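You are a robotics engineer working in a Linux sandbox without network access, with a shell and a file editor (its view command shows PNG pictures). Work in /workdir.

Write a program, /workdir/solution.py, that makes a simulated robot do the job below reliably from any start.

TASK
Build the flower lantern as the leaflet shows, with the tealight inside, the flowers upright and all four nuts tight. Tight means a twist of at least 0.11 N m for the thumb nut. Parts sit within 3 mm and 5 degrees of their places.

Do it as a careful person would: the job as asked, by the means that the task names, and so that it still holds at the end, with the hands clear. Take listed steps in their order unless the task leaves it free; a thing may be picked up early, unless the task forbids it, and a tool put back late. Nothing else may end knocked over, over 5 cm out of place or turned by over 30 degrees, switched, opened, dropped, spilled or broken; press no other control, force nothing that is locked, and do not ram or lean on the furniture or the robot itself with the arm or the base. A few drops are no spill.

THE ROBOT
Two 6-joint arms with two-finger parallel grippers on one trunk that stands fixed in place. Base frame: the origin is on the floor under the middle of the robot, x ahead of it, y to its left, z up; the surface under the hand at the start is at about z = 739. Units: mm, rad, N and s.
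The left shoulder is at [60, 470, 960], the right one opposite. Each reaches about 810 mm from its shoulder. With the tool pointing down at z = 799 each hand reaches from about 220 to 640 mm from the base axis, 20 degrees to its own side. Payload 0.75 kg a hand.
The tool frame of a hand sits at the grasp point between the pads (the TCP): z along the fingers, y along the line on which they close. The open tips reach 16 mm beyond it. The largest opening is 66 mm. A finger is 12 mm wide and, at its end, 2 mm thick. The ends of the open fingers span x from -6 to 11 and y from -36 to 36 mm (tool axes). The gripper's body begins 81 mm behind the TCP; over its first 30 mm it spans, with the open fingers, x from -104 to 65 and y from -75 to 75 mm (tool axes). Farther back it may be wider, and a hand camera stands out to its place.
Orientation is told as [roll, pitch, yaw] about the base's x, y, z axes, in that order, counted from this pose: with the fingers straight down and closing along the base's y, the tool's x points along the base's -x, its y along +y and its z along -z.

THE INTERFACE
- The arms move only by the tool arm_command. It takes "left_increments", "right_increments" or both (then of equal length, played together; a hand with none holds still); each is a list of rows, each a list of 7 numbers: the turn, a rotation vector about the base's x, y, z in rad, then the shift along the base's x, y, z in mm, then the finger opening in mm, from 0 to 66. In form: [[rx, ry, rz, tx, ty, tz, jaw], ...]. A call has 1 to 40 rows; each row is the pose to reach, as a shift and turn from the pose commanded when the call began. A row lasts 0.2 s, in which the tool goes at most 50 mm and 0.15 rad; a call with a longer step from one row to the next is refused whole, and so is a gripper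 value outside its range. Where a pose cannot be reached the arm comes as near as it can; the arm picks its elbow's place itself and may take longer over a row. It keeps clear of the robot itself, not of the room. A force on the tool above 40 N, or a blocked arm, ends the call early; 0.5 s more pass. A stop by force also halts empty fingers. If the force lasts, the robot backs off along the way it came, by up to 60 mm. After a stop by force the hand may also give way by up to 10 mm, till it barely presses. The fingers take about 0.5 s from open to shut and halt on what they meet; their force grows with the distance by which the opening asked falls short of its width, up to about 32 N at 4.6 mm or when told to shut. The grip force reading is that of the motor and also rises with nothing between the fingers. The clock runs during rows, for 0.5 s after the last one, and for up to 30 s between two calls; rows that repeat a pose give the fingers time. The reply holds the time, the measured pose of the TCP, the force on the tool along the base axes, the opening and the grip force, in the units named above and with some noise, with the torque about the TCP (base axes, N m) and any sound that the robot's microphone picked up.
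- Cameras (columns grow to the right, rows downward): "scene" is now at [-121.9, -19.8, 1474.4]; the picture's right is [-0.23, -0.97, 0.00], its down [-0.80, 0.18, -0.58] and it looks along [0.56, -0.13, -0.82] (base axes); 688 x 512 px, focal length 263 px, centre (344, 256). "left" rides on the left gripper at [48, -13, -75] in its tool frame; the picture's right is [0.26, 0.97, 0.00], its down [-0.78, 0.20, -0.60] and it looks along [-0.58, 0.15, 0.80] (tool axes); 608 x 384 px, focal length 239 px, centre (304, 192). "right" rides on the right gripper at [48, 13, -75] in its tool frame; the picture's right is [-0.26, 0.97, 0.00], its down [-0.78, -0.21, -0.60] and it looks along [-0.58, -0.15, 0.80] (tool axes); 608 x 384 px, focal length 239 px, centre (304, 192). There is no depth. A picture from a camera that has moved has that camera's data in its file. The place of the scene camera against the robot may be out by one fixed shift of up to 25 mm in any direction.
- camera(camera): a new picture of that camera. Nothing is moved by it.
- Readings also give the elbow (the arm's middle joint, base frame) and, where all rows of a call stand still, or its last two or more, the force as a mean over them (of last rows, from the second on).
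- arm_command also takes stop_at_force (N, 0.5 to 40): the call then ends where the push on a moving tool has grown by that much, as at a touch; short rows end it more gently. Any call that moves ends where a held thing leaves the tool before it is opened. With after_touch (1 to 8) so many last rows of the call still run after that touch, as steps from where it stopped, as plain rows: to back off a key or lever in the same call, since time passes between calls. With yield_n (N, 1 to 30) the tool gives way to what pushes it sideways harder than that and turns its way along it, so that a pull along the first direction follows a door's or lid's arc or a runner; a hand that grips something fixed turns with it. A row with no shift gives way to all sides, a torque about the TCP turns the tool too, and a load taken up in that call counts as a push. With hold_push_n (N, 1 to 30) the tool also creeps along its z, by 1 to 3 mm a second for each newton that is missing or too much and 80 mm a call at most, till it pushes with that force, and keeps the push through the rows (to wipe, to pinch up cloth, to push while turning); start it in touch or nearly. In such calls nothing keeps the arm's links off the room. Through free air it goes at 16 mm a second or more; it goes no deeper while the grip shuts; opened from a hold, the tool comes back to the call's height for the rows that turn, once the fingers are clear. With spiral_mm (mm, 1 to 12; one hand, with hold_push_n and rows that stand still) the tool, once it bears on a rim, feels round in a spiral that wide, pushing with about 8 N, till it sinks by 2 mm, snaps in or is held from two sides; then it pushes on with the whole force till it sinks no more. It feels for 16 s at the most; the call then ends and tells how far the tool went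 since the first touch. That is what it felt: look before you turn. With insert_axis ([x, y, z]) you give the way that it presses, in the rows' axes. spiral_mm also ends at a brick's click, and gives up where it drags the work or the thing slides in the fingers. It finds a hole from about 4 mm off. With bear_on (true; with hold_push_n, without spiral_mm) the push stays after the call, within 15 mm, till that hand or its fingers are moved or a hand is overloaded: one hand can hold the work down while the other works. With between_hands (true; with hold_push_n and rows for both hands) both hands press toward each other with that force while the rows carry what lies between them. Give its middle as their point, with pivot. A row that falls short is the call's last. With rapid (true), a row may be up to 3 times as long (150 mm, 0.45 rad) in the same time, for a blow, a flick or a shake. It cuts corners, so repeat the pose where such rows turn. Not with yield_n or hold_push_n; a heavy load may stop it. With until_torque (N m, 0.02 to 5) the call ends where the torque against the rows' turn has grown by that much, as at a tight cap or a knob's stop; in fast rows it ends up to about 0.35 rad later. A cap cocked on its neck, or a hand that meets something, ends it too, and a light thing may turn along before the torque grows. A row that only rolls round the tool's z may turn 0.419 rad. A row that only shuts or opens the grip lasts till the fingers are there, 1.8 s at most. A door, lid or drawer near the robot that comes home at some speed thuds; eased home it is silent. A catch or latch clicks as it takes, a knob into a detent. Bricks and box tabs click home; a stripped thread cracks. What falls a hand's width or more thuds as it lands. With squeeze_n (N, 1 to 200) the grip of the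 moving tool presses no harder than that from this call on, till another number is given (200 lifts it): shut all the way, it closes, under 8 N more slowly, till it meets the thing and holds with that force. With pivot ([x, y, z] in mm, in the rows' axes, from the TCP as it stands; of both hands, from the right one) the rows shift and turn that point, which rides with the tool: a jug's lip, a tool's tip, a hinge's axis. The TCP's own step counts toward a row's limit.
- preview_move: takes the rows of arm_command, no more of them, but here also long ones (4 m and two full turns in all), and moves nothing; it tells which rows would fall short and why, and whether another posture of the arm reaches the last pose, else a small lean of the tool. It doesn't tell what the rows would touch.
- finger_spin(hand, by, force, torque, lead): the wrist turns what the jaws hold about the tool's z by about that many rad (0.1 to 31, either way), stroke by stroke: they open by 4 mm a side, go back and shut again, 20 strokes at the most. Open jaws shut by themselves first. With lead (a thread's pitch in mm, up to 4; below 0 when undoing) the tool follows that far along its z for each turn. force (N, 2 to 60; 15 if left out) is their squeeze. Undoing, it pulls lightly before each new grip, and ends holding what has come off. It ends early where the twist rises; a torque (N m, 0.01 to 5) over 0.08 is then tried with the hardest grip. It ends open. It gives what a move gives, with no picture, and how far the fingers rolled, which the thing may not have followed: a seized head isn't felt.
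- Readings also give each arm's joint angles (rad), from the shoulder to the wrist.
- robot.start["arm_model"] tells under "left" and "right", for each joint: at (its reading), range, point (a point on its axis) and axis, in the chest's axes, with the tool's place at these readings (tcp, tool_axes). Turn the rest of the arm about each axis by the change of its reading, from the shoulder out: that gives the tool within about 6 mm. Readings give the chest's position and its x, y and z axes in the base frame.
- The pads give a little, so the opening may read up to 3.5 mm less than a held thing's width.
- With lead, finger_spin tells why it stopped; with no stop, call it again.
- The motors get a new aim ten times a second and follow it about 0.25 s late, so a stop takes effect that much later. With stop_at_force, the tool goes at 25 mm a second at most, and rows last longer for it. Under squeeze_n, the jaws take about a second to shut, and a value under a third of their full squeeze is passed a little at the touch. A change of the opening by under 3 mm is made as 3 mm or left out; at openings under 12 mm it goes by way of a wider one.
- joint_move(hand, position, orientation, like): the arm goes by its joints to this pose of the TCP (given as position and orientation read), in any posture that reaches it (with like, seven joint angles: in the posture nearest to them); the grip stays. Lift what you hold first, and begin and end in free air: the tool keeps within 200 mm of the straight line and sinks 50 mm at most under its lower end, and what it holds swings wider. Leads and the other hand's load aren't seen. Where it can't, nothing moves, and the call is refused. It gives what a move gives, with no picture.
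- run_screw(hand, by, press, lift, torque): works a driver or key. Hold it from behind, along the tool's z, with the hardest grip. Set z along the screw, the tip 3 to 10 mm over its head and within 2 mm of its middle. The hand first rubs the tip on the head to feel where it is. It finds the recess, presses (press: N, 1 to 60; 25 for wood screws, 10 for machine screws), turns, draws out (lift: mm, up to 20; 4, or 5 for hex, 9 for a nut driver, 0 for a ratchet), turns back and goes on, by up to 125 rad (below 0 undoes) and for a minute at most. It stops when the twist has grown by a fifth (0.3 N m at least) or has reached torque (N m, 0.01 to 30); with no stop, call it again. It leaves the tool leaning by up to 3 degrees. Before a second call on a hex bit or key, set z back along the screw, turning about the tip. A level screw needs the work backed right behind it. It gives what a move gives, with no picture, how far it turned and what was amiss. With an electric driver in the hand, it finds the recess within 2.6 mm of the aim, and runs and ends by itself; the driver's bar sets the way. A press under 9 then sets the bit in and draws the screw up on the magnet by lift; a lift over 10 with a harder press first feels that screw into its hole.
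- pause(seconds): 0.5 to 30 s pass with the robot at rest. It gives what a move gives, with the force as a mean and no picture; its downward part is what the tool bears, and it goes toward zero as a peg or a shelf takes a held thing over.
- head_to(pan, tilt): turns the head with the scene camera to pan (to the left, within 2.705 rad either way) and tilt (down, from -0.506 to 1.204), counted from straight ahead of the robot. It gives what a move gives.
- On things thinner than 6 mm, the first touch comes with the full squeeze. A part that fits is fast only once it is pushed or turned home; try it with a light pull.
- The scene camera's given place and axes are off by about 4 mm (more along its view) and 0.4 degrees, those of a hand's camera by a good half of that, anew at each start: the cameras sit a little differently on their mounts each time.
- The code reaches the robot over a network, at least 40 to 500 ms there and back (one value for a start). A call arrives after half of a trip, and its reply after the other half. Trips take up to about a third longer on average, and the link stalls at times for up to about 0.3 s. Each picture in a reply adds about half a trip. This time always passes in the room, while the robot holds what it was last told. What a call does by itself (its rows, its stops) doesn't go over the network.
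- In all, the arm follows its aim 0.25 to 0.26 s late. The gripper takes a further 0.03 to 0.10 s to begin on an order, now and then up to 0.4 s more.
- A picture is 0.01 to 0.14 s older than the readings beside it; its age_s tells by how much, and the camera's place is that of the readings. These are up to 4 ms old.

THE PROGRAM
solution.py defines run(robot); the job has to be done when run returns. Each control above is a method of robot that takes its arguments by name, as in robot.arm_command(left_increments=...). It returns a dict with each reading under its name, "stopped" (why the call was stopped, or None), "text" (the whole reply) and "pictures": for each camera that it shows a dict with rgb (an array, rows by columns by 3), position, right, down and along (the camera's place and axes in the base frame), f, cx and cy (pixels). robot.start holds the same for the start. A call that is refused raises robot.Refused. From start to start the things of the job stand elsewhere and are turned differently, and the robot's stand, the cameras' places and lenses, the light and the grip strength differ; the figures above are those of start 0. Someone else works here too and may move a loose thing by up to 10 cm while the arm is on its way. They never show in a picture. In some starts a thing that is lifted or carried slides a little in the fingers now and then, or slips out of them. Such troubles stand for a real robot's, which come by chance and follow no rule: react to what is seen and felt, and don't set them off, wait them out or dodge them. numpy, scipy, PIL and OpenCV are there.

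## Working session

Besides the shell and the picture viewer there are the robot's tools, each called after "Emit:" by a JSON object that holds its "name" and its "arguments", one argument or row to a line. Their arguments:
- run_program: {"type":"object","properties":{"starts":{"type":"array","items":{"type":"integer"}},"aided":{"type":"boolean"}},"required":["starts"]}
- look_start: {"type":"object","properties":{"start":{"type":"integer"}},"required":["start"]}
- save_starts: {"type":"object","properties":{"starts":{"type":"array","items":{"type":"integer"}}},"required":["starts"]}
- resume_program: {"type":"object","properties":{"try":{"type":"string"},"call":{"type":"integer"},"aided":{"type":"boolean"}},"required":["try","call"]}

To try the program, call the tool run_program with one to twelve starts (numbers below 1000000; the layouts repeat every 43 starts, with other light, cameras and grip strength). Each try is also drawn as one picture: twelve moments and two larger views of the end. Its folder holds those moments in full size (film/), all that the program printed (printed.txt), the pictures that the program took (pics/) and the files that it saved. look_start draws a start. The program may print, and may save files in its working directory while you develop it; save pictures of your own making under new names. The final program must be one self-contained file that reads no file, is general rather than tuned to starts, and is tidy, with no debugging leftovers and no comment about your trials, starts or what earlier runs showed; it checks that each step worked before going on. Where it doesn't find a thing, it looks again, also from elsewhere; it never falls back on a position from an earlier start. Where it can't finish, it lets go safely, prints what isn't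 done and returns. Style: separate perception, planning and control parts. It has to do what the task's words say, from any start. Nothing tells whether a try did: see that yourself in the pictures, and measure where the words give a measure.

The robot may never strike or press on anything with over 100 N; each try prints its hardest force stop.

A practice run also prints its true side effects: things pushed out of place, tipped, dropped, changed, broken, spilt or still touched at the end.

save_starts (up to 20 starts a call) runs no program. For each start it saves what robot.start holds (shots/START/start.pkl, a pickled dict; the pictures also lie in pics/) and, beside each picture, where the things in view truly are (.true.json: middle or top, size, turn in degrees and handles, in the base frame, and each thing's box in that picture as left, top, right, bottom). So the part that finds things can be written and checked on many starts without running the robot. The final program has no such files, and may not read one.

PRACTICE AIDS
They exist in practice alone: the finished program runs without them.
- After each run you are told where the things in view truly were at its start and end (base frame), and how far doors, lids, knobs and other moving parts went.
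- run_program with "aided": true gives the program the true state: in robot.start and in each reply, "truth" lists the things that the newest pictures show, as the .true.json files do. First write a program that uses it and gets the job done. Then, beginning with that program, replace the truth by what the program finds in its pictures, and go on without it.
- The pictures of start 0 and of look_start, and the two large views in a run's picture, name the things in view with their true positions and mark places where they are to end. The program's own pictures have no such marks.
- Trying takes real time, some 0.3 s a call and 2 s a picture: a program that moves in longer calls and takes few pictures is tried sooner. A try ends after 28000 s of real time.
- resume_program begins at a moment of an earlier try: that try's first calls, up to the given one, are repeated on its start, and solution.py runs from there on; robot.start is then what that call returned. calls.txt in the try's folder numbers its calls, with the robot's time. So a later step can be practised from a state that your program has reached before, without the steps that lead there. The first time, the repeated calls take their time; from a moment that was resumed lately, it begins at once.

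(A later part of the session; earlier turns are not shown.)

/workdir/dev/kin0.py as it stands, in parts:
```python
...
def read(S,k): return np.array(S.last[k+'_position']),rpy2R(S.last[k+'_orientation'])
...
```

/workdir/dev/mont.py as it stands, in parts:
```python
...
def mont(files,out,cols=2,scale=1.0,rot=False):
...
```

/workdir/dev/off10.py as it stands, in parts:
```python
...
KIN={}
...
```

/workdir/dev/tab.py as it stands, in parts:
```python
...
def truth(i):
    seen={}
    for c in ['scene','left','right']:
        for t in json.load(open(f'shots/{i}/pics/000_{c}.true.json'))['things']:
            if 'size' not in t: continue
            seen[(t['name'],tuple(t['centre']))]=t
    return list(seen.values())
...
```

View /tmp/a.png

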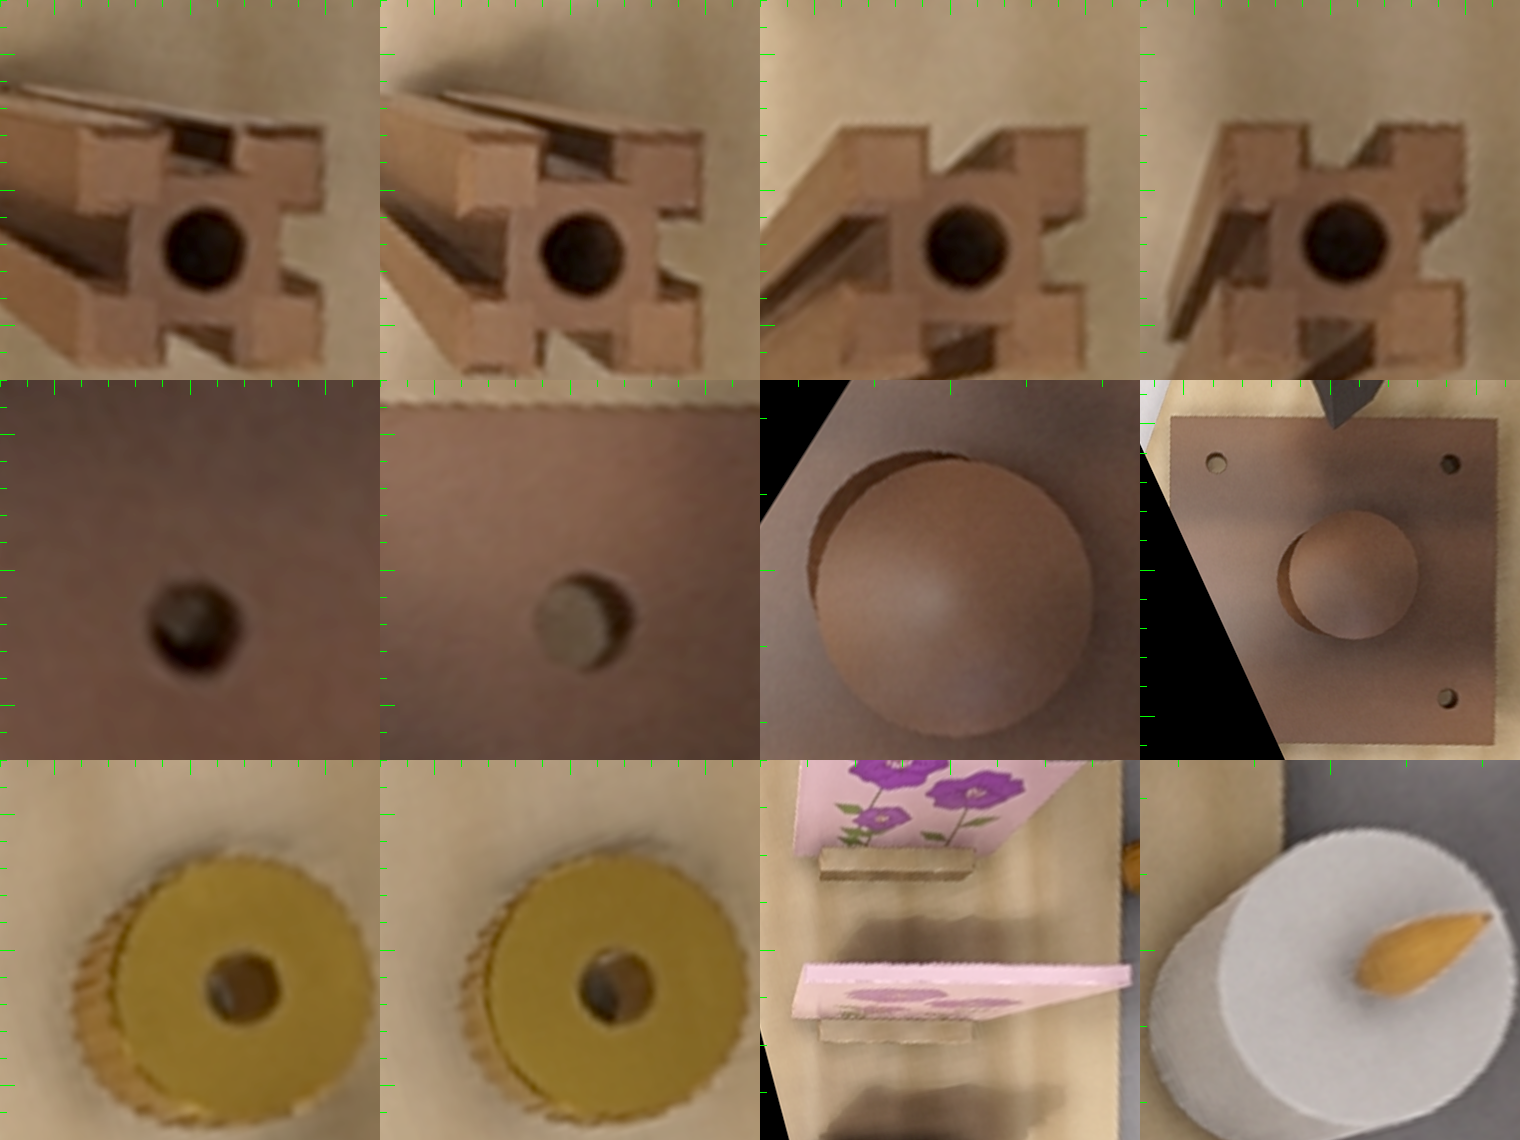

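```bash
cd /workdir; ls -la . dev runs; cat dev/p1_basics.py
```

```text
.:
total 36
drwxr-xr-x  7 agent agent 4096 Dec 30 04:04 .
drwxr-xr-x 22 root  root  4096 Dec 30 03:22 ..
drwxr-xr-x  3 agent agent 4096 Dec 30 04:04 dev
drwxr-xr-x  2 agent agent 4096 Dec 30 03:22 pics
drwxr-xr-x 10 agent agent 4096 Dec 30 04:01 runs
drwxr-xr-x 48 agent agent 4096 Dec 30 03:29 shots
-rw-r--r--  1 agent agent 1881 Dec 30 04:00 solution.py
drwxr-xr-x  3 agent agent 4096 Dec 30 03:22 start0

dev:
total 64
drwxr-xr-x 3 agent agent 4096 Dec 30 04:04 .
drwxr-xr-x 7 agent agent 4096 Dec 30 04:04 ..
drwxr-xr-x 2 agent agent 4096 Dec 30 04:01 __pycache__
-rw-r--r-- 1 agent agent 1532 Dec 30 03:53 kerr.py
-rw-r--r-- 1 agent agent 3780 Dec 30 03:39 kin0.py
-rw-r--r-- 1 agent agent  784 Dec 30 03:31 mont.py
-rw-r--r-- 1 agent agent 1536 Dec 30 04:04 off10.py
-rw-r--r-- 1 agent agent 6013 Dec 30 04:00 p1_basics.py
-rw-r--r-- 1 agent agent 7116 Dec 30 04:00 p2_calib.py
-rw-r--r-- 1 agent agent 5316 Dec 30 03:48 sfm.py
-rw-r--r-- 1 agent agent 1207 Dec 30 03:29 tab.py
-rw-r--r-- 1 agent agent  319 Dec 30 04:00 views.py
-rw-r--r-- 1 agent agent  774 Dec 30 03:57 world3.py

runs:
total 40
drwxr-xr-x 10 agent agent 4096 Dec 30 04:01 .
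drwxr-xr-x  7 agent agent 4096 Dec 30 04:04 ..
drwxr-xr-x  3 agent agent 4096 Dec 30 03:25 002_start1
drwxr-xr-x  4 agent agent 4096 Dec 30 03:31 005_start9
drwxr-xr-x  4 agent agent 4096 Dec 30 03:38 006_start16
drwxr-xr-x  4 agent agent 4096 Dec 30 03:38 006_start3
drwxr-xr-x  4 agent agent 4096 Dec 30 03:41 007_start3
drwxr-xr-x  4 agent agent 4096 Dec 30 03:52 008_start3
drwxr-xr-x  4 agent agent 4096 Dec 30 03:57 009_start3
drwxr-xr-x  4 agent agent 4096 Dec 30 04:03 010_start3
"""Builds the flower lantern of the leaflet: tealight, posts, panes, roof and thumb nuts.

Lengths are in mm, angles in rad, poses are 4 x 4 matrices in the robot's base frame.
"""
import itertools

import cv2
import numpy as np
from scipy import ndimage
from scipy.spatial.transform import Rotation

# ======================================================================================
# Geometry
# ======================================================================================

UP = np.array([0.0, 0.0, 1.0])
SIDES = {"left": 1, "right": -1}


class Trouble(Exception):
    """A step did not work out."""


def rot(vector):
    return Rotation.from_rotvec(vector).as_matrix()


def rotvec(matrix):
    return Rotation.from_matrix(matrix).as_rotvec()


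def rot_x(a):
    c, s = np.cos(a), np.sin(a)
    return np.array([[1, 0, 0], [0, c, -s], [0, s, c]])


def rot_y(a):
    c, s = np.cos(a), np.sin(a)
    return np.array([[c, 0, s], [0, 1, 0], [-s, 0, c]])


def rot_z(a):
    c, s = np.cos(a), np.sin(a)
    return np.array([[c, -s, 0], [s, c, 0], [0, 0, 1]])


def pose(position=(0, 0, 0), axes=None):
    T = np.eye(4)
    T[:3, 3] = position
    if axes is not None:
        T[:3, :3] = axes
    return T


def inverse(T):
    return pose(-T[:3, :3].T @ T[:3, 3], T[:3, :3].T)


def apply(T, points):
    return np.asarray(points, float) @ T[:3, :3].T + T[:3, 3]


def shifted(T, shift):
    return pose(T[:3, 3] + shift, T[:3, :3])


def raised(T, height):
    return shifted(T, UP * height)


def difference(to, start):
    """Shift and rotation vector, along the base axes, that lead from start to to."""
    return np.r_[to[:3, 3] - start[:3, 3], rotvec(to[:3, :3] @ start[:3, :3].T)]


def moved(T, step):
    return pose(T[:3, 3] + step[:3], rot(step[3:]) @ T[:3, :3])


def unit(v):
    return v / np.maximum(np.linalg.norm(v, axis=-1, keepdims=True), 1e-9)


def wrap(angle, period=2 * np.pi):
    return (angle + period / 2) % period - period / 2


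def yaw_of(T):
    return np.arctan2(T[1, 0] - T[0, 1], T[0, 0] + T[1, 1])


def tilt_of(T):
    return np.arccos(np.clip(T[2, 2], -1, 1))


def standing(x, y, z, yaw=0.0):
    return pose((x, y, z), rot_z(yaw))


def turn_between(a, b):
    """The shortest rotation that takes direction a to direction b."""
    axis = np.cross(a, b)
    return rot(unit(axis) * np.arctan2(np.linalg.norm(axis), a @ b))


POINTING_DOWN = np.diag([-1.0, 1.0, -1.0])


def tool_axes(roll, pitch, yaw):
    return rot_z(yaw) @ rot_y(pitch) @ rot_x(roll) @ POINTING_DOWN


class Kinematics:
    """One arm's linkage, and how its true posture and camera differ from the readings."""

    UPPER_ARM = np.array([59.55, 0.0, 300.0])
    FOREARM = 300.0
    HAND = 199.7
    WRIST_TO_TOOL = np.array([[0, 0, 1.0], [0, 1, 0], [-1, 0, 0]])
    # Spread of the errors: joint offsets, sag of the joints, shift and turn of the camera.
    ERROR_SPREAD = np.array([0.03, 0.01, 0.01, 0.06, 0.05, 0.05,
                             1e-5, 0.004, 0.004, 0.01, 0.004, 1e-5,
                             1.5, 1.5, 1.5, 0.003, 0.003, 0.003])

    def __init__(self, shoulder, mount):
        self.shoulder = np.asarray(shoulder, float)
        self.mount = mount
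        self.errors = np.zeros(len(self.ERROR_SPREAD))

    def links(self, q):
        """Elbow, wrist, the six joint axes and the tool's pose."""
        R = rot_z(q[0]) @ rot_y(q[1])
        elbow = self.shoulder + R @ self.UPPER_ARM
        fore = R @ rot_y(q[2] - np.pi / 2)
        wrist = elbow + fore[:, 0] * self.FOREARM
        hand = fore @ rot_x(q[3]) @ rot_y(q[4])
        axes = np.array([UP, R[:, 1], R[:, 1], fore[:, 0], hand[:, 1], hand[:, 0]])
        return elbow, wrist, axes, pose(wrist + hand[:, 0] * self.HAND, hand @ rot_x(q[5]) @ self.WRIST_TO_TOOL)

    def forward(self, q):
        return self.links(q)[3]

    def jacobian(self, q, point=None):
        elbow, wrist, axes, T = self.links(q)
        pivots = np.array([self.shoulder, self.shoulder, elbow, wrist, wrist, wrist])
        return np.vstack([np.cross(axes, (T[:3, 3] if point is None else point) - pivots).T, axes.T])

    def solve(self, T):
        """Joint angles with the elbow up, or None beyond the arm's reach."""
        w = T[:3, 3] - T[:3, 2] * self.HAND - self.shoulder
        out, distance, upper = np.hypot(w[0], w[1]), np.linalg.norm(w), np.linalg.norm(self.UPPER_ARM)
        cosine = (upper ** 2 + distance ** 2 - self.FOREARM ** 2) / (2 * upper * distance)
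        if abs(cosine) > 1:
            return None
        lean = np.arctan2(out, w[2]) - np.arccos(cosine)
        fore = np.arctan2(out - upper * np.sin(lean), w[2] - upper * np.cos(lean))
        waist, shoulder = np.arctan2(w[1], w[0]), lean - np.arctan2(self.UPPER_ARM[0], self.UPPER_ARM[2])
        W = (rot_z(waist) @ rot_y(fore - np.pi / 2)).T @ T[:3, :3] @ self.WRIST_TO_TOOL.T
        return np.array([waist, shoulder, fore - shoulder, np.arctan2(W[1, 0], -W[2, 0]),
                         np.arccos(np.clip(W[0, 0], -1, 1)), np.arctan2(W[0, 1], W[0, 2])])

    def weight_arms(self, q):
        """Lever of the hand's weight about each joint, in forearm lengths."""
        T = self.forward(q)
        return -self.jacobian(q, T[:3, 3] - 130 * T[:3, 2])[2] / self.FOREARM

    def deviation(self, q, errors=None):
        """True minus read joint angles."""
        errors = self.errors if errors is None else errors
        return errors[:6] + errors[6:12] * self.weight_arms(q)

    def camera_in_tool(self, errors=None):
        return moved(self.mount, (self.errors if errors is None else errors)[12:])

    def true_tool(self, q, errors=None):
        return self.forward(q + self.deviation(q, errors))

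    def true_camera(self, q, errors=None):
        return self.true_tool(q, errors) @ self.camera_in_tool(errors)

    def reading_for(self, T):
        """The joint readings at which the tool truly is at T, or None."""
        q = self.solve(T)
        return None if q is None else q - self.deviation(q - self.errors[:6])
```

```bash
cd /workdir; cat dev/p2_calib.py; cat dev/views.py; cat dev/off10.py; cat dev/kin0.py; cat solution.py
```

```text
# ======================================================================================
# Perception: pictures and self-calibration
# ======================================================================================

def camera_pose(picture):
    u, _, vt = np.linalg.svd(np.array([picture["right"], picture["down"], picture["along"]], float).T)
    return pose(picture["position"], u @ vt)


class View:
    """A picture of a hand's camera, with the arm's posture when it was taken."""

    def __init__(self, picture, side, kinematics, opening):
        self.rgb = np.asarray(picture["rgb"], np.uint8)
        self.f = picture["f"]
        self.centre = np.array([picture["cx"], picture["cy"]]) - 0.5
        self.side, self.kinematics, self.opening = side, kinematics, opening
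        self.joints = kinematics.solve(camera_pose(picture) @ inverse(kinematics.mount))
        self.locate()

    def locate(self):
        self.tool = self.kinematics.true_tool(self.joints)
        self.camera = self.tool @ self.kinematics.camera_in_tool()
        self.eye = self.camera[:3, 3]

    def project(self, points):
        """Pixels of points, and how far they lie along the view."""
        local = (points - self.eye) @ self.camera[:3, :3]
        depth = local[..., 2]
        return local[..., :2] / np.maximum(depth, 1.0)[..., None] * self.f + self.centre, depth

    def rays(self, pixels):
        flat = (np.asarray(pixels, float) - self.centre) / self.f
        return unit(np.concatenate([flat, np.ones(flat.shape[:-1] + (1,))], -1) @ self.camera[:3, :3].T)


def feature_tracks(views, masks):
    """Points of the room that several views show: lists of (view's index, pixel)."""
    sift = cv2.SIFT_create(1500, contrastThreshold=0.012, enable_precise_upscale=True)
    pixels, descriptors = [], []
    for view, mask in zip(views, masks):
        keys, d = sift.detectAndCompute(cv2.cvtColor(view.rgb, cv2.COLOR_RGB2GRAY), mask.astype(np.uint8))
        pixels.append(np.array([k.pt for k in keys]).reshape(-1, 2))
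        descriptors.append(None if len(keys) < 10 else np.sqrt(d / d.sum(1, keepdims=True)))
    parent = {}

    def root(a):
        while parent.setdefault(a, a) != a:
            a = parent[a]
        return a

    for i, j in itertools.combinations(range(len(views)), 2):
        if descriptors[i] is None or descriptors[j] is None:
            continue
        likeness = descriptors[i] @ descriptors[j].T
        rows = np.arange(len(likeness))
        best, second = np.argpartition(-likeness, 1, axis=1)[:, :2].T
        distinct = 1 - likeness[rows, best] < 0.6 * (1 - likeness[rows, second])
        a = rows[distinct & (likeness.argmax(0)[best] == rows)]
        if len(a) < 12:
            continue
        flat = [(pixels[k][n] - views[k].centre) / views[k].f for k, n in ((i, a), (j, best[a]))]
        _, agree = cv2.findEssentialMat(*flat, np.eye(3), cv2.RANSAC, 0.995, 0.9 / views[i].f, 300)
        if agree is not None and agree.sum() >= 11:
            for n in a[agree[:, 0] > 0]:
                parent[root((i, n))] = root((j, best[n]))
    groups = {}
    for key in list(parent):
        groups.setdefault(root(key), []).append(key)
    return [[(i, pixels[i][n]) for i, n in group] for group in groups.values()
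            if len({i for i, _ in group}) == len(group)]


def triangulate(eyes, rays):
    across = np.eye(3) - rays[:, :, None] * rays[:, None, :]
    return np.linalg.solve(across.sum(0) + 1e-9 * np.eye(3), np.einsum("nij,nj->i", across, eyes))


def calibrate(views, masks):
    """Finds both arms' errors by bundle adjustment. Returns the points of the room that it used."""
    arms = {view.side: view.kinematics for view in views}
    size = len(Kinematics.ERROR_SPREAD)
    first = {side: size * k for k, side in enumerate(arms)}
    points, seen = [], []
    for track in feature_tracks(views, masks):
        eyes = np.array([views[i].eye for i, _ in track])
        rays = np.array([views[i].rays(pixel) for i, pixel in track])
        point = triangulate(eyes, rays)
        if ((rays @ rays.T).min() < np.cos(0.12) and np.linalg.norm(point - eyes, axis=1).min() > 100
                and (unit(point - eyes) * rays).sum(1).min() > np.cos(0.15)):
            seen += [(i, len(points), *((pixel - views[i].centre) / views[i].f)) for i, pixel in track]
            points.append(point)
    if len(points) < 60:
        raise Trouble("too few features to calibrate the arms")
    points, seen = np.array(points), np.array(seen)
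    of_view, of_point, measured = seen[:, 0].astype(int), seen[:, 1].astype(int), seen[:, 2:]
    firmness = np.tile(Kinematics.ERROR_SPREAD, len(arms)) ** -2.0
    for step in range(30):
        slopes = np.zeros((len(views), 6, len(firmness)))
        for view, slope in zip(views, slopes):
            view.locate()
            for k, nudge in enumerate(1e-5 * np.eye(size)):
                nudged = view.kinematics.true_camera(view.joints, view.kinematics.errors + nudge)
                slope[:, first[view.side] + k] = difference(nudged, view.camera) / 1e-5
        cameras = np.array([view.camera for view in views])[of_view]
        lever = points[of_point] - cameras[:, :3, 3]
        local = np.einsum("nji,nj->ni", cameras[:, :3, :3], lever)
        depth = np.maximum(local[:, 2:], 20.0)
        miss = (local[:, :2] / depth - measured) * views[0].f
        by_local = np.concatenate([np.tile(np.eye(2), (len(miss), 1, 1)), -(local[:, :2] / depth)[..., None]], 2)
        by_point = by_local * (views[0].f / depth)[..., None] @ cameras[:, :3, :3].transpose(0, 2, 1)
        by_error = np.concatenate([-by_point, np.cross(by_point, lever[:, None])], 2) @ slopes[of_view]
        distance = np.linalg.norm(miss, axis=1)
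        weight = 1 / (1 + (distance / max(0.6, 12 * 0.8 ** step)) ** 2) / 0.4 ** 2
        own = np.tile(np.eye(3) / 200.0 ** 2, (len(points), 1, 1))
        mixed, pull = np.zeros((len(points), len(firmness), 3)), np.zeros((len(points), 3))
        np.add.at(own, of_point, np.einsum("n,nki,nkj->nij", weight, by_point, by_point))
        np.add.at(mixed, of_point, np.einsum("n,nki,nkj->nij", weight, by_error, by_point))
        np.add.at(pull, of_point, -np.einsum("n,nki,nk->ni", weight, by_point, miss))
        flat, flat_weight = by_error.reshape(-1, len(firmness)), np.repeat(weight, 2)
        errors = np.concatenate([arm.errors for arm in arms.values()])
        own = np.linalg.inv(own)
        carried = mixed @ own
        change = np.linalg.solve(
            flat.T * flat_weight @ flat + np.diag(firmness) - np.einsum("pik,pjk->ij", carried, mixed, optimize=True),
            -flat.T @ (flat_weight * miss.ravel()) - firmness * errors - np.einsum("pik,pk->i", carried, pull))
        points += np.einsum("pij,pj->pi", own, pull - change @ mixed)
        for side, arm in arms.items():
            arm.errors = arm.errors + change[first[side]:first[side] + size]
    for view in views:
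        view.locate()
    if np.median(distance) > 1.0:
        raise Trouble("the arms could not be calibrated")
    return points[np.bincount(of_point, distance < 1.0) >= 3]
SURVEY=[(300,330,1000,0,0.2,-0.2),(430,340,980,0.1,-0.1,0.6),(540,300,965,0,-0.35,-0.3),(520,150,965,-0.35,-0.4,-0.9),(430,130,990,-0.35,-0.1,-1.6),
(400,200,950,0.05,0.15,-2.3),(290,130,1020,-0.25,0.1,-1.2),(250,130,980,-0.1,0.15,-0.3),(350,150,950,0.2,-0.2,0.5),(450,140,950,-0.15,-0.25,0.0),(400,250,1040,0,0,-0.6)]
import sys,pickle,time,os; sys.path.insert(0,'/workdir/dev')
exec(open('/workdir/dev/p1_basics.py').read()+open('/workdir/dev/p2_calib.py').read())
np.set_printoptions(precision=2,suppress=True,linewidth=200)
L=pickle.load(open('/workdir/runs/010_start3/log.pkl','rb')); st=L[0][2]
KIN={}
for k,s in SIDES.items():
    T=pose(st[k+'_position'],tool_axes(*st[k+'_orientation']))
    KIN[k]=Kinematics([60,470*s,960],inverse(T)@camera_pose(st['pictures'][k]))
V=[]
for kind,cmd,r,tag in L:
    if kind=='pic':
        v=View(r['pictures'][tag[0]],tag[0],KIN[tag[0]],tag[2][tag[0]+'_grip_width']); v.tag=tag[1]; v.last=tag[2]; V.append(v)
sv=[v for v in V if v.tag=='survey']
masks={s:cv2.erode((np.percentile([v.rgb.mean(2) for v in sv if v.side==s],85,axis=0)>90).astype(np.uint8),np.ones((9,9))) for s in SIDES}
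if os.path.exists('/tmp/cal10.pkl') and __name__!='__main__':
    E=pickle.load(open('/tmp/cal10.pkl','rb'))
    for k in KIN: KIN[k].errors=E[k]
else:
    t=time.time(); X=calibrate(sv,[masks[v.side] for v in sv]); print(len(X),time.time()-t)
    for k in KIN: print(k); print((KIN[k].errors*np.r_[[1000]*12,1,1,1,[1000]*3]).reshape(3,6))
    pickle.dump({k:KIN[k].errors for k in KIN},open('/tmp/cal10.pkl','wb'))
    m=(abs(X[:,0]-375)<150)&(abs(X[:,1]+20)<320); print(np.histogram(X[m,2],np.arange(735,780,1))[0])
    from mont import mont
    mont([v.rgb[...,::-1].copy() for v in sv],'/tmp/a.png',5,0.55)
    mont([v.rgb[::-1,::-1,::-1].copy() for v in V if v.tag=='grip'][:9],'/tmp/b.png',3,1)
for v in V: v.locate()
import numpy as np, pickle, time
from scipy.spatial.transform import Rotation as Rot
D0=np.diag([-1.,1,-1]); M=np.array([[0,0,1.],[0,1,0],[-1,0,0]])
def Rx(a): c,s=np.cos(a),np.sin(a); return np.array([[1,0,0],[0,c,-s],[0,s,c]])
def Ry(a): c,s=np.cos(a),np.sin(a); return np.array([[c,0,s],[0,1,0],[-s,0,c]])
def Rz(a): c,s=np.cos(a),np.sin(a); return np.array([[c,-s,0],[s,c,0],[0,0,1]])
def rpy2R(o): return Rz(o[2])@Ry(o[1])@Rx(o[0])@D0
SG={'left':1,'right':-1}
UP=np.array([59.55,0,300.]); FORE=300.; HAND=199.7
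def q_of(side,j): s=SG[side]; return np.array([-s*j[0],j[1],j[3],-s*j[4],j[5],-s*j[6]])
def fk(side,q):
    S=np.array([60,470*SG[side],960.])
    R=Rz(q[0])@Ry(q[1]); p=S+R@UP
    R=R@Ry(q[2]-np.pi/2); p=p+R[:,0]*FORE
    R=R@Rx(q[3])@Ry(q[4])@Rx(q[5]); p=p+R[:,0]*HAND
    return p,R@M
def ik(side,p,R):
    S=np.array([60,470*SG[side],960.]); w=p-R[:,2]*HAND-S
    q0=np.arctan2(w[1],w[0]); r=np.hypot(w[0],w[1]); d=np.hypot(r,w[2]); L=np.linalg.norm(UP); a0=np.arctan2(UP[0],UP[2])
    c=(L*L+d*d-FORE**2)/(2*L*d)
    if abs(c)>1: return None
    up=np.arctan2(r,w[2])-np.arccos(c)
    e=np.array([L*np.sin(up),L*np.cos(up)]); fo=np.arctan2(r-e[0],w[2]-e[1])
    q1=up-a0; q2=fo-q1
    W=(Rz(q0)@Ry(q1+q2-np.pi/2)).T@R@M.T
    q4=np.arccos(np.clip(W[0,0],-1,1)); q3=np.arctan2(W[1,0],-W[2,0]); q5=np.arctan2(W[0,1],W[0,2])
    return np.array([q0,q1,q2,q3,q4,q5])
def jac(side,q):
    p,R=fk(side,q); J=np.zeros((6,6))
    for i in range(6):
        d=q.copy(); d[i]+=1e-6; p2,R2=fk(side,d); J[:3,i]=(p2-p)/1e-6; J[3:,i]=Rot.from_matrix(R2@R.T).as_rotvec()/1e-6
    return J
class Simple:
    def __init__(s,robot):
        s.r=robot; s.log=[]; st=robot.start
        s.cmd={k:(np.array(st[k+'_position']),rpy2R(st[k+'_orientation'])) for k in SG}; s.jaw={k:66. for k in SG}; s.last=st
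        s.log.append(('start',dict(s.cmd),st,None))
    def go(s,tag=None,hold=0,step=30,n=None,jaw=None,kw={},**tg):
        N=1; D={}
        for k,(p,R) in tg.items():
            p=np.array(p,float); assert ik(k,p,R) is not None,(k,p)
            dv=Rot.from_matrix(R@s.cmd[k][1].T).as_rotvec(); dp=p-s.cmd[k][0]; D[k]=np.r_[dv,dp]
            N=int(max(N,np.ceil(np.linalg.norm(dp)/step),np.ceil(np.linalg.norm(dv)/0.12)))
            s.cmd[k]=(p,R)
            if jaw is not None: s.jaw[k]=jaw
        if n: N=n
        a={k+'_increments':[[float(v) for v in d*min(1,i/N)]+[float(s.jaw[k])] for i in range(1,N+1+hold)] for k,d in D.items()}
        r=s.r.arm_command(**a,**kw); s.last=r; s.log.append(('go',dict(s.cmd),dict(r),tag))
        if r['stopped']: print('STOP',r['stopped'])
        return r
    def pic(s,c,tag=None):
        r=s.r.camera(camera=c); s.log.append(('pic',dict(s.cmd),dict(r),(c,tag,dict(s.last)))); return r
    def save(s): pickle.dump(s.log,open('log.pkl','wb'))
def rows_to(S,k,poses,jaw=None):
    p0,R0=S.cmd[k]
    if jaw is not None: S.jaw[k]=jaw
    rows=[[float(v) for v in np.r_[Rot.from_matrix(R@R0.T).as_rotvec(),p-p0]]+[float(S.jaw[k])] for p,R in poses]
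    S.cmd[k]=poses[-1]; return rows
def play(S,tag=None,**seq):
    a={k+'_increments':rows_to(S,k,v) for k,v in seq.items()}
    r=S.r.arm_command(**a); S.last=r; S.log.append(('go',dict(S.cmd),dict(r),tag))
    if r['stopped']: print('STOP',r['stopped'])
    return r
def read(S,k): return np.array(S.last[k+'_position']),rpy2R(S.last[k+'_orientation'])
def look_pose(side,eye,target,roll=0):
    """tool pose whose camera is at eye and sees target above the fingertips"""
    s=SG[side]; c=np.array([48,-13*s,-75.]); d=np.array([-0.33,0.087*s,0.94]); d/=np.linalg.norm(d)
    v=np.array(target,float)-eye; v/=np.linalg.norm(v)
    R0=rpy2R([0,0,roll]); a=R0@d; ax=np.cross(a,v); R=Rot.from_rotvec(ax/np.linalg.norm(ax)*np.arccos(a@v)).as_matrix()@R0
    return eye-R@c,R
import sys; sys.path.insert(0,'/workdir/dev')
from kin0 import *
from views import SURVEY
def run(robot):
    S=Simple(robot)
    try: body(S)
    finally: S.save()
def body(S):
    for x,y,z,r,p,w in SURVEY:
        S.go(hold=3,**{k:([x,y*s,z],rpy2R([r*s,p,w*s])) for k,s in SG.items()})
        for k in SG: S.pic(k,'survey')
    T=S.r.start['truth']; 
    import json; tr={}
    for t in (T if isinstance(T,list) else sum(T.values(),[])): tr.setdefault(t['name'],[]).append(np.array(t['centre']))
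    # the other gripper
    S.go(left=([380,130,960],rpy2R([0,0,0])),right=([330,-130,1010],rpy2R([0,0,0])),hold=2)
    S.go(right=([380,-60,1040],rpy2R([0,-0.9,1.5])),hold=3)
    for yaw in [0,0.6,-0.8,-1.57,-2.4,-3.1]:
        S.go(left=([380,150,960],rpy2R([0,0,yaw])),hold=3); S.pic('right','grip')
    S.go(left=([380,150,960],rpy2R([0,0,-1.57])),hold=3)
    for j in [50,36,24,18,10,4,0]:
        S.go(left=([380,150,960],rpy2R([0,0,-1.57])),hold=4,jaw=j); S.pic('right','grip'); S.pic('left','jaw')
    S.go(left=([380,150,960],rpy2R([0,0,0])),hold=4,jaw=66)
    S.go(right=([330,-330,1010],rpy2R([0,0,0])),hold=2)
    def close(k,c,dz,offs):
        for dx,dy,yaw,pitch in offs:
            S.go(**{k:(c+[dx,dy,dz],rpy2R([0,pitch,yaw]))},hold=3); S.pic(k,'close')
        S.go(**{k:(np.r_[c[:2],940],rpy2R([0,0,0]))})
    A=[(10,0,0,0),(25,0,0,0),(10,-15,-1,0),(0,-25,-1.5,0)]; B=[(a,-b,-c,d) for a,b,c,d in A]
    for k,c,dz,o in [('left',[400,183,842],40,A),('left',[302,166,792],45,A),('right',[337,-199,762],40,B),('right',[445,-196,836],40,B),('left',[307,0,870],40,A)]:
        c=np.array(c,float); S.go(**{k:(np.r_[c[:2],940],rpy2R([0,0,0]))}); close(k,c,dz,o)
    S.go(left=([520,40,880],rpy2R([0,-0.5,-0.7]))); 
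    for z in (850,830): S.go(left=([520,40,z],rpy2R([0,-0.5,-0.7])),hold=3); S.pic('left','close')
    S.go(left=([520,40,930],rpy2R([0,-0.5,-0.7]))); 
```

```bash
cd /workdir; export OMP_NUM_THREADS=1 OPENBLAS_NUM_THREADS=1; cat dev/mont.py; cat dev/tab.py; cat > /tmp/x.py <<'E'
__name__='x'; exec(open('/workdir/dev/off10.py').read())
from mont import mont
C=[v for v in V if v.tag=='close']
mont([C[i].rgb[...,::-1].copy() for i in (0,4,8,12,16,20)],'/tmp/a.png',3,1.0)
for k in KIN: print(k); print((KIN[k].errors*np.r_[[1000]*12,1,1,1,[1000]*3]).reshape(3,6))
E
python3 /tmp/x.py
```

```text
import sys,cv2,numpy as np
def mont(files,out,cols=2,scale=1.0,rot=False):
    ims=[]
    for f in files:
        im=cv2.imread(f) if isinstance(f,str) else f
        if rot: im=cv2.rotate(im,cv2.ROTATE_180)
        im=cv2.resize(im,None,fx=scale,fy=scale,interpolation=cv2.INTER_CUBIC)
        if isinstance(f,str): cv2.putText(im,f.split('/')[-1],(4,14),0,0.5,(0,255,255),1)
        ims.append(im)
    h=max(i.shape[0] for i in ims); w=max(i.shape[1] for i in ims)
    rows=(len(ims)+cols-1)//cols
    M=np.zeros((rows*h,cols*w,3),np.uint8)
    for k,i in enumerate(ims): M[k//cols*h:k//cols*h+i.shape[0],k%cols*w:k%cols*w+i.shape[1]]=i
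    cv2.imwrite(out,M)
if __name__=='__main__':
    mont(sys.argv[4:],sys.argv[1],int(sys.argv[2]),abs(float(sys.argv[3])),float(sys.argv[3])<0)
import json
def truth(i):
    seen={}
    for c in ['scene','left','right']:
        for t in json.load(open(f'shots/{i}/pics/000_{c}.true.json'))['things']:
            if 'size' not in t: continue
            seen[(t['name'],tuple(t['centre']))]=t
    return list(seen.values())
if __name__=='__main__':
  for i in range(46):
    T=truth(i)
    g=lambda n:[t for t in T if t['name']==n]
    if not g('lantern making board'): print(i,'NO BOARD',[(t['name'],t['centre']) for t in T]); continue
    b=g('lantern making board')[0]
    f=lambda t:"(%d,%d,%d y%d t%d)"%(*t['centre'],t['yaw'],t['tilt'])
    print(i,'board',f(b),'base',*map(f,g('lantern base')),'roof',*map(f,g('lantern roof')),'tea',*map(f,g('battery tealight')))
    print('      nuts',*map(f,g('thumb nut')), 'npost',len(g('grooved post')),'npane',len(g('flower pane')), set(t['name'] for t in T)-{'lantern making board','lantern base','lantern roof','battery tealight','thumb nut','grooved post','flower pane'})
    rel=sorted((round(t['centre'][0]-b['centre'][0]),round(t['centre'][1]-b['centre'][1]),t['yaw'],t['tilt']) for t in g('grooved post')+g('flower pane'))
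    if i==0: rel0=rel; print(rel)
    elif rel!=rel0: print('      ',rel)
left
[[-20.65   0.83  -4.88  82.5    3.92 -41.2 ]
 [  0.    -2.04   5.25   8.23   5.55   0.  ]
 [  0.01  -1.29  -1.22  -0.51   1.1    0.1 ]]
right
[[  9.39  -6.38   3.34  -1.31 -28.43  12.17]
 [  0.     0.47  -4.23   2.62  -1.64   0.  ]
 [ -0.93   0.64   0.67   3.86  -0.3   -0.13]]
```

View /tmp/a.png

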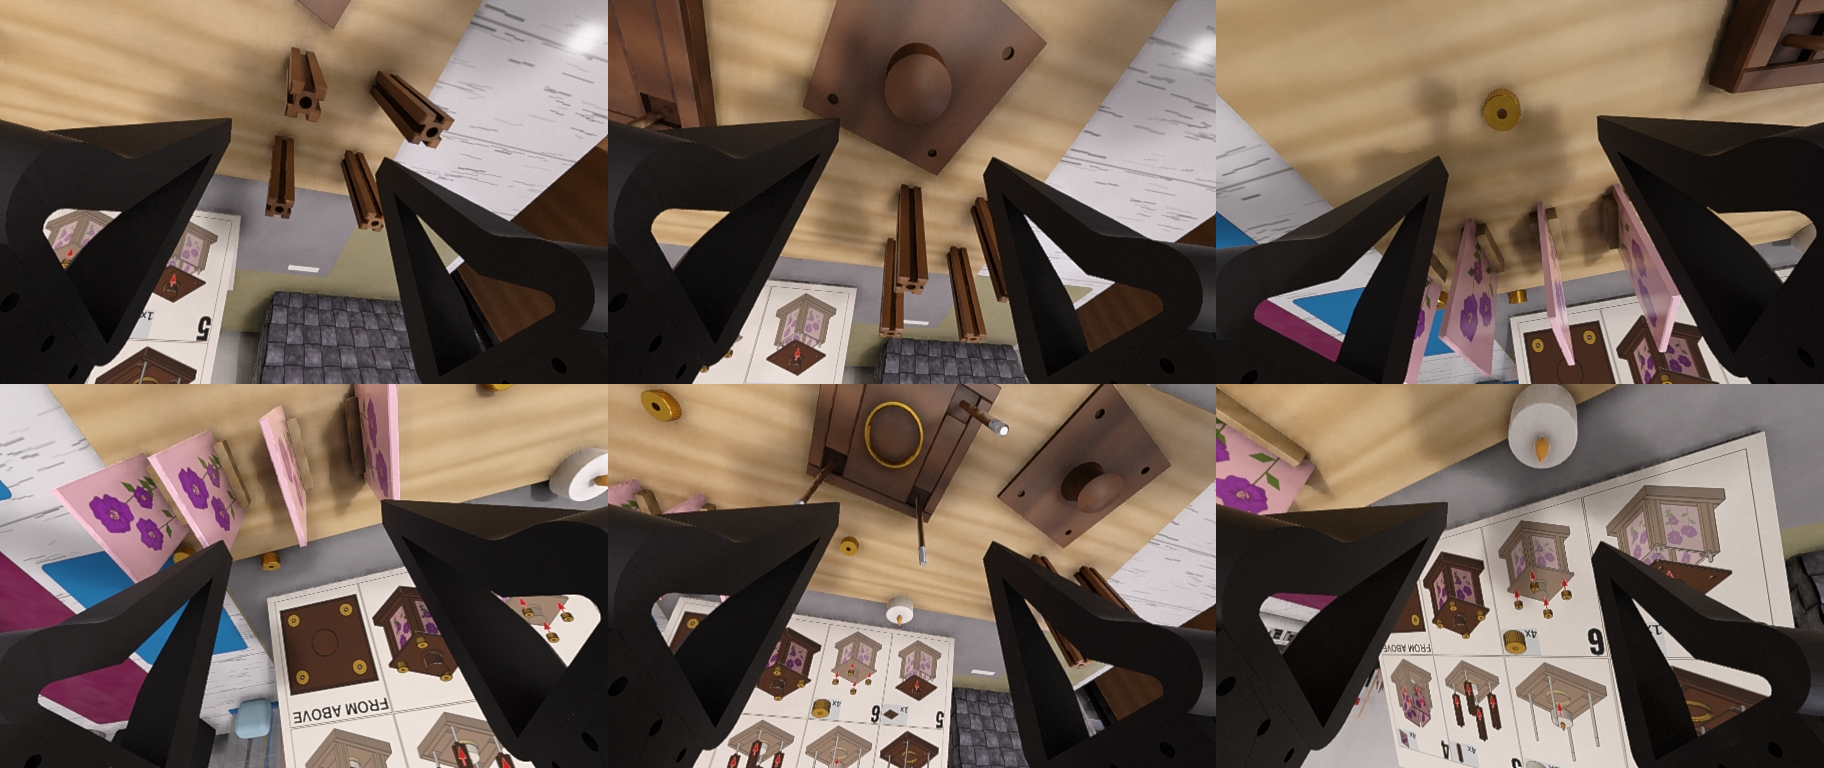

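View /workdir/start0/pics/000_scene.png

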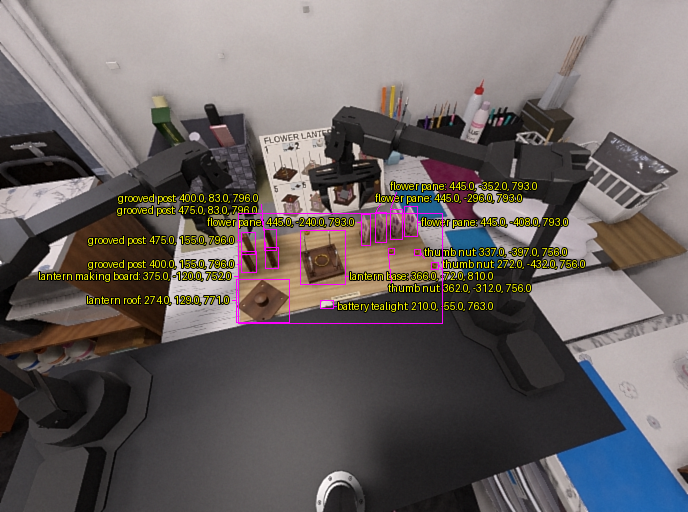

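```bash
cd /workdir; export OMP_NUM_THREADS=1 OPENBLAS_NUM_THREADS=1; cat > /tmp/x.py <<'E'
import sys; sys.path.insert(0,'dev')
from tab import truth
import numpy as np
def need(c,s,dirs,zt,R=590):
    S=np.array([60,470*s,960.])
    for t in range(0,90,1):
        for d in dirs:
            a=np.radians(t); w=np.array([c[0],c[1],zt])+200*np.r_[np.sin(a)*np.array(d),np.cos(a)]
            if np.linalg.norm(w-S)<R: return t
    return 99
def free(c,zt):
    o=[]
    for s in (1,-1):
        d=np.array([60-c[0],470*s-c[1]]); o.append(need(c,s,[d/np.linalg.norm(d)],zt))
    return "%d/%d"%tuple(o)
for i in range(43):
    T=truth(i); g=lambda n:[t for t in T if t['name']==n]
    b=g('lantern making board')[0]['centre']
    posts=[need((b[0]+x,b[1]+y),1,[(-1,0),(0,1)],835) for x in (25,100) for y in (203,275)]
    panes=[need((b[0]+70,b[1]+y),-1,[(-1,0)],835) for y in (-120,-176,-232,-288)]
    f=lambda n,z:" ".join("(%d,%d%s %s)"%(t['centre'][0]-b[0],t['centre'][1]-b[1],(' t%d'%t['tilt'] if t['tilt']>3 else '')+(' y%d'%t['yaw'] if 'lantern' in n else ''),free(t['centre'],z)) for t in g(n))
    print(i,b[:2],'po',posts,'pa',panes,'B',f('lantern base',800),'R',f('lantern roof',785),'T',f('battery tealight',775),'N',f('thumb nut',768))
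E
python3 /tmp/x.py | sed 's/\.0//g; s/, /,/g'
```

```text
0 [375,-120] po [0,0,0,0] pa [0,0,0,0] B (-9,48 y-86 10/0) R (-101,249 y-47 0/14) T (-165,65 t22 0/0) N (-13,-192 99/0) (137,76 29/9) (-38,-277 99/0) (-103,-312 99/0)
1 [475,-20] po [0,0,2,0] pa [1,0,0,0] B (-51,21 y-133 2/2) R (-74,293 y151 0/99) T (160,173 t28 20/99) N (-122,181 0/33) (66,143 1/68) (-35,-206 99/0) (-8,-276 99/0)
2 [425,-20] po [0,0,0,0] pa [0,0,0,0] B (37,-12 y71 16/2) R (-107,209 y-40 0/37) T (163,-141 t21 99/7) N (-10,-168 55/0) (-105,-153 32/0) (131,-212 99/0) (-95,-303 99/0)
3 [375,-20] po [0,0,0,0] pa [0,0,0,0] B (-68,2 y-99 0/0) R (-73,186 y-19 0/27) T (148,57 13/29) N (-38,-179 43/0) (58,-24 14/0) (161,-226 t29 99/0)
4 [525,-20] po [0,0,16,6] pa [15,6,0,0] B (40,-23 y-90 41/22) R (-121,61 y169 0/8) T (-97,-132 43/0) N (-140,-237 99/0) (-4,-163 99/0) (-65,-269 99/0) (-129,-301 99/0)
5 [475,-20] po [0,0,2,0] pa [1,0,0,0] B (26,-4 y-170 22/12) R (-123,113 y0 0/13) T (46,147 0/58) N (-134,-209 59/0) (-123,0 0/0) (-94,-290 99/0) (-20,-301 99/0)
6 [475,80] po [0,0,0,0] pa [26,10,0,0] B (50,0 y-90 6/41) R (-101,20 y-61 0/18) T (-29,333 t27 0/99) N (-23,-112 14/0) (-56,-181 26/0) (-81,-286 59/0) (-15,-306 99/0)
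7 [425,30] po [0,0,0,0] pa [0,0,0,0] B (29,71 y107 0/32) R (-134,-20 y12 0/0) T (-20,261 0/99) N (158,110 t37 9/99) (147,-317 99/0) (-40,-311 99/0) (147,-252 99/0)Traceback (most recent call last):
  File "/tmp/x.py", line 18, in <module>
    b=g('lantern making board')[0]['centre']
      ~~~~~~~~~~~~~~~~~~~~~~~~~^^^
IndexError: list index out of range
```

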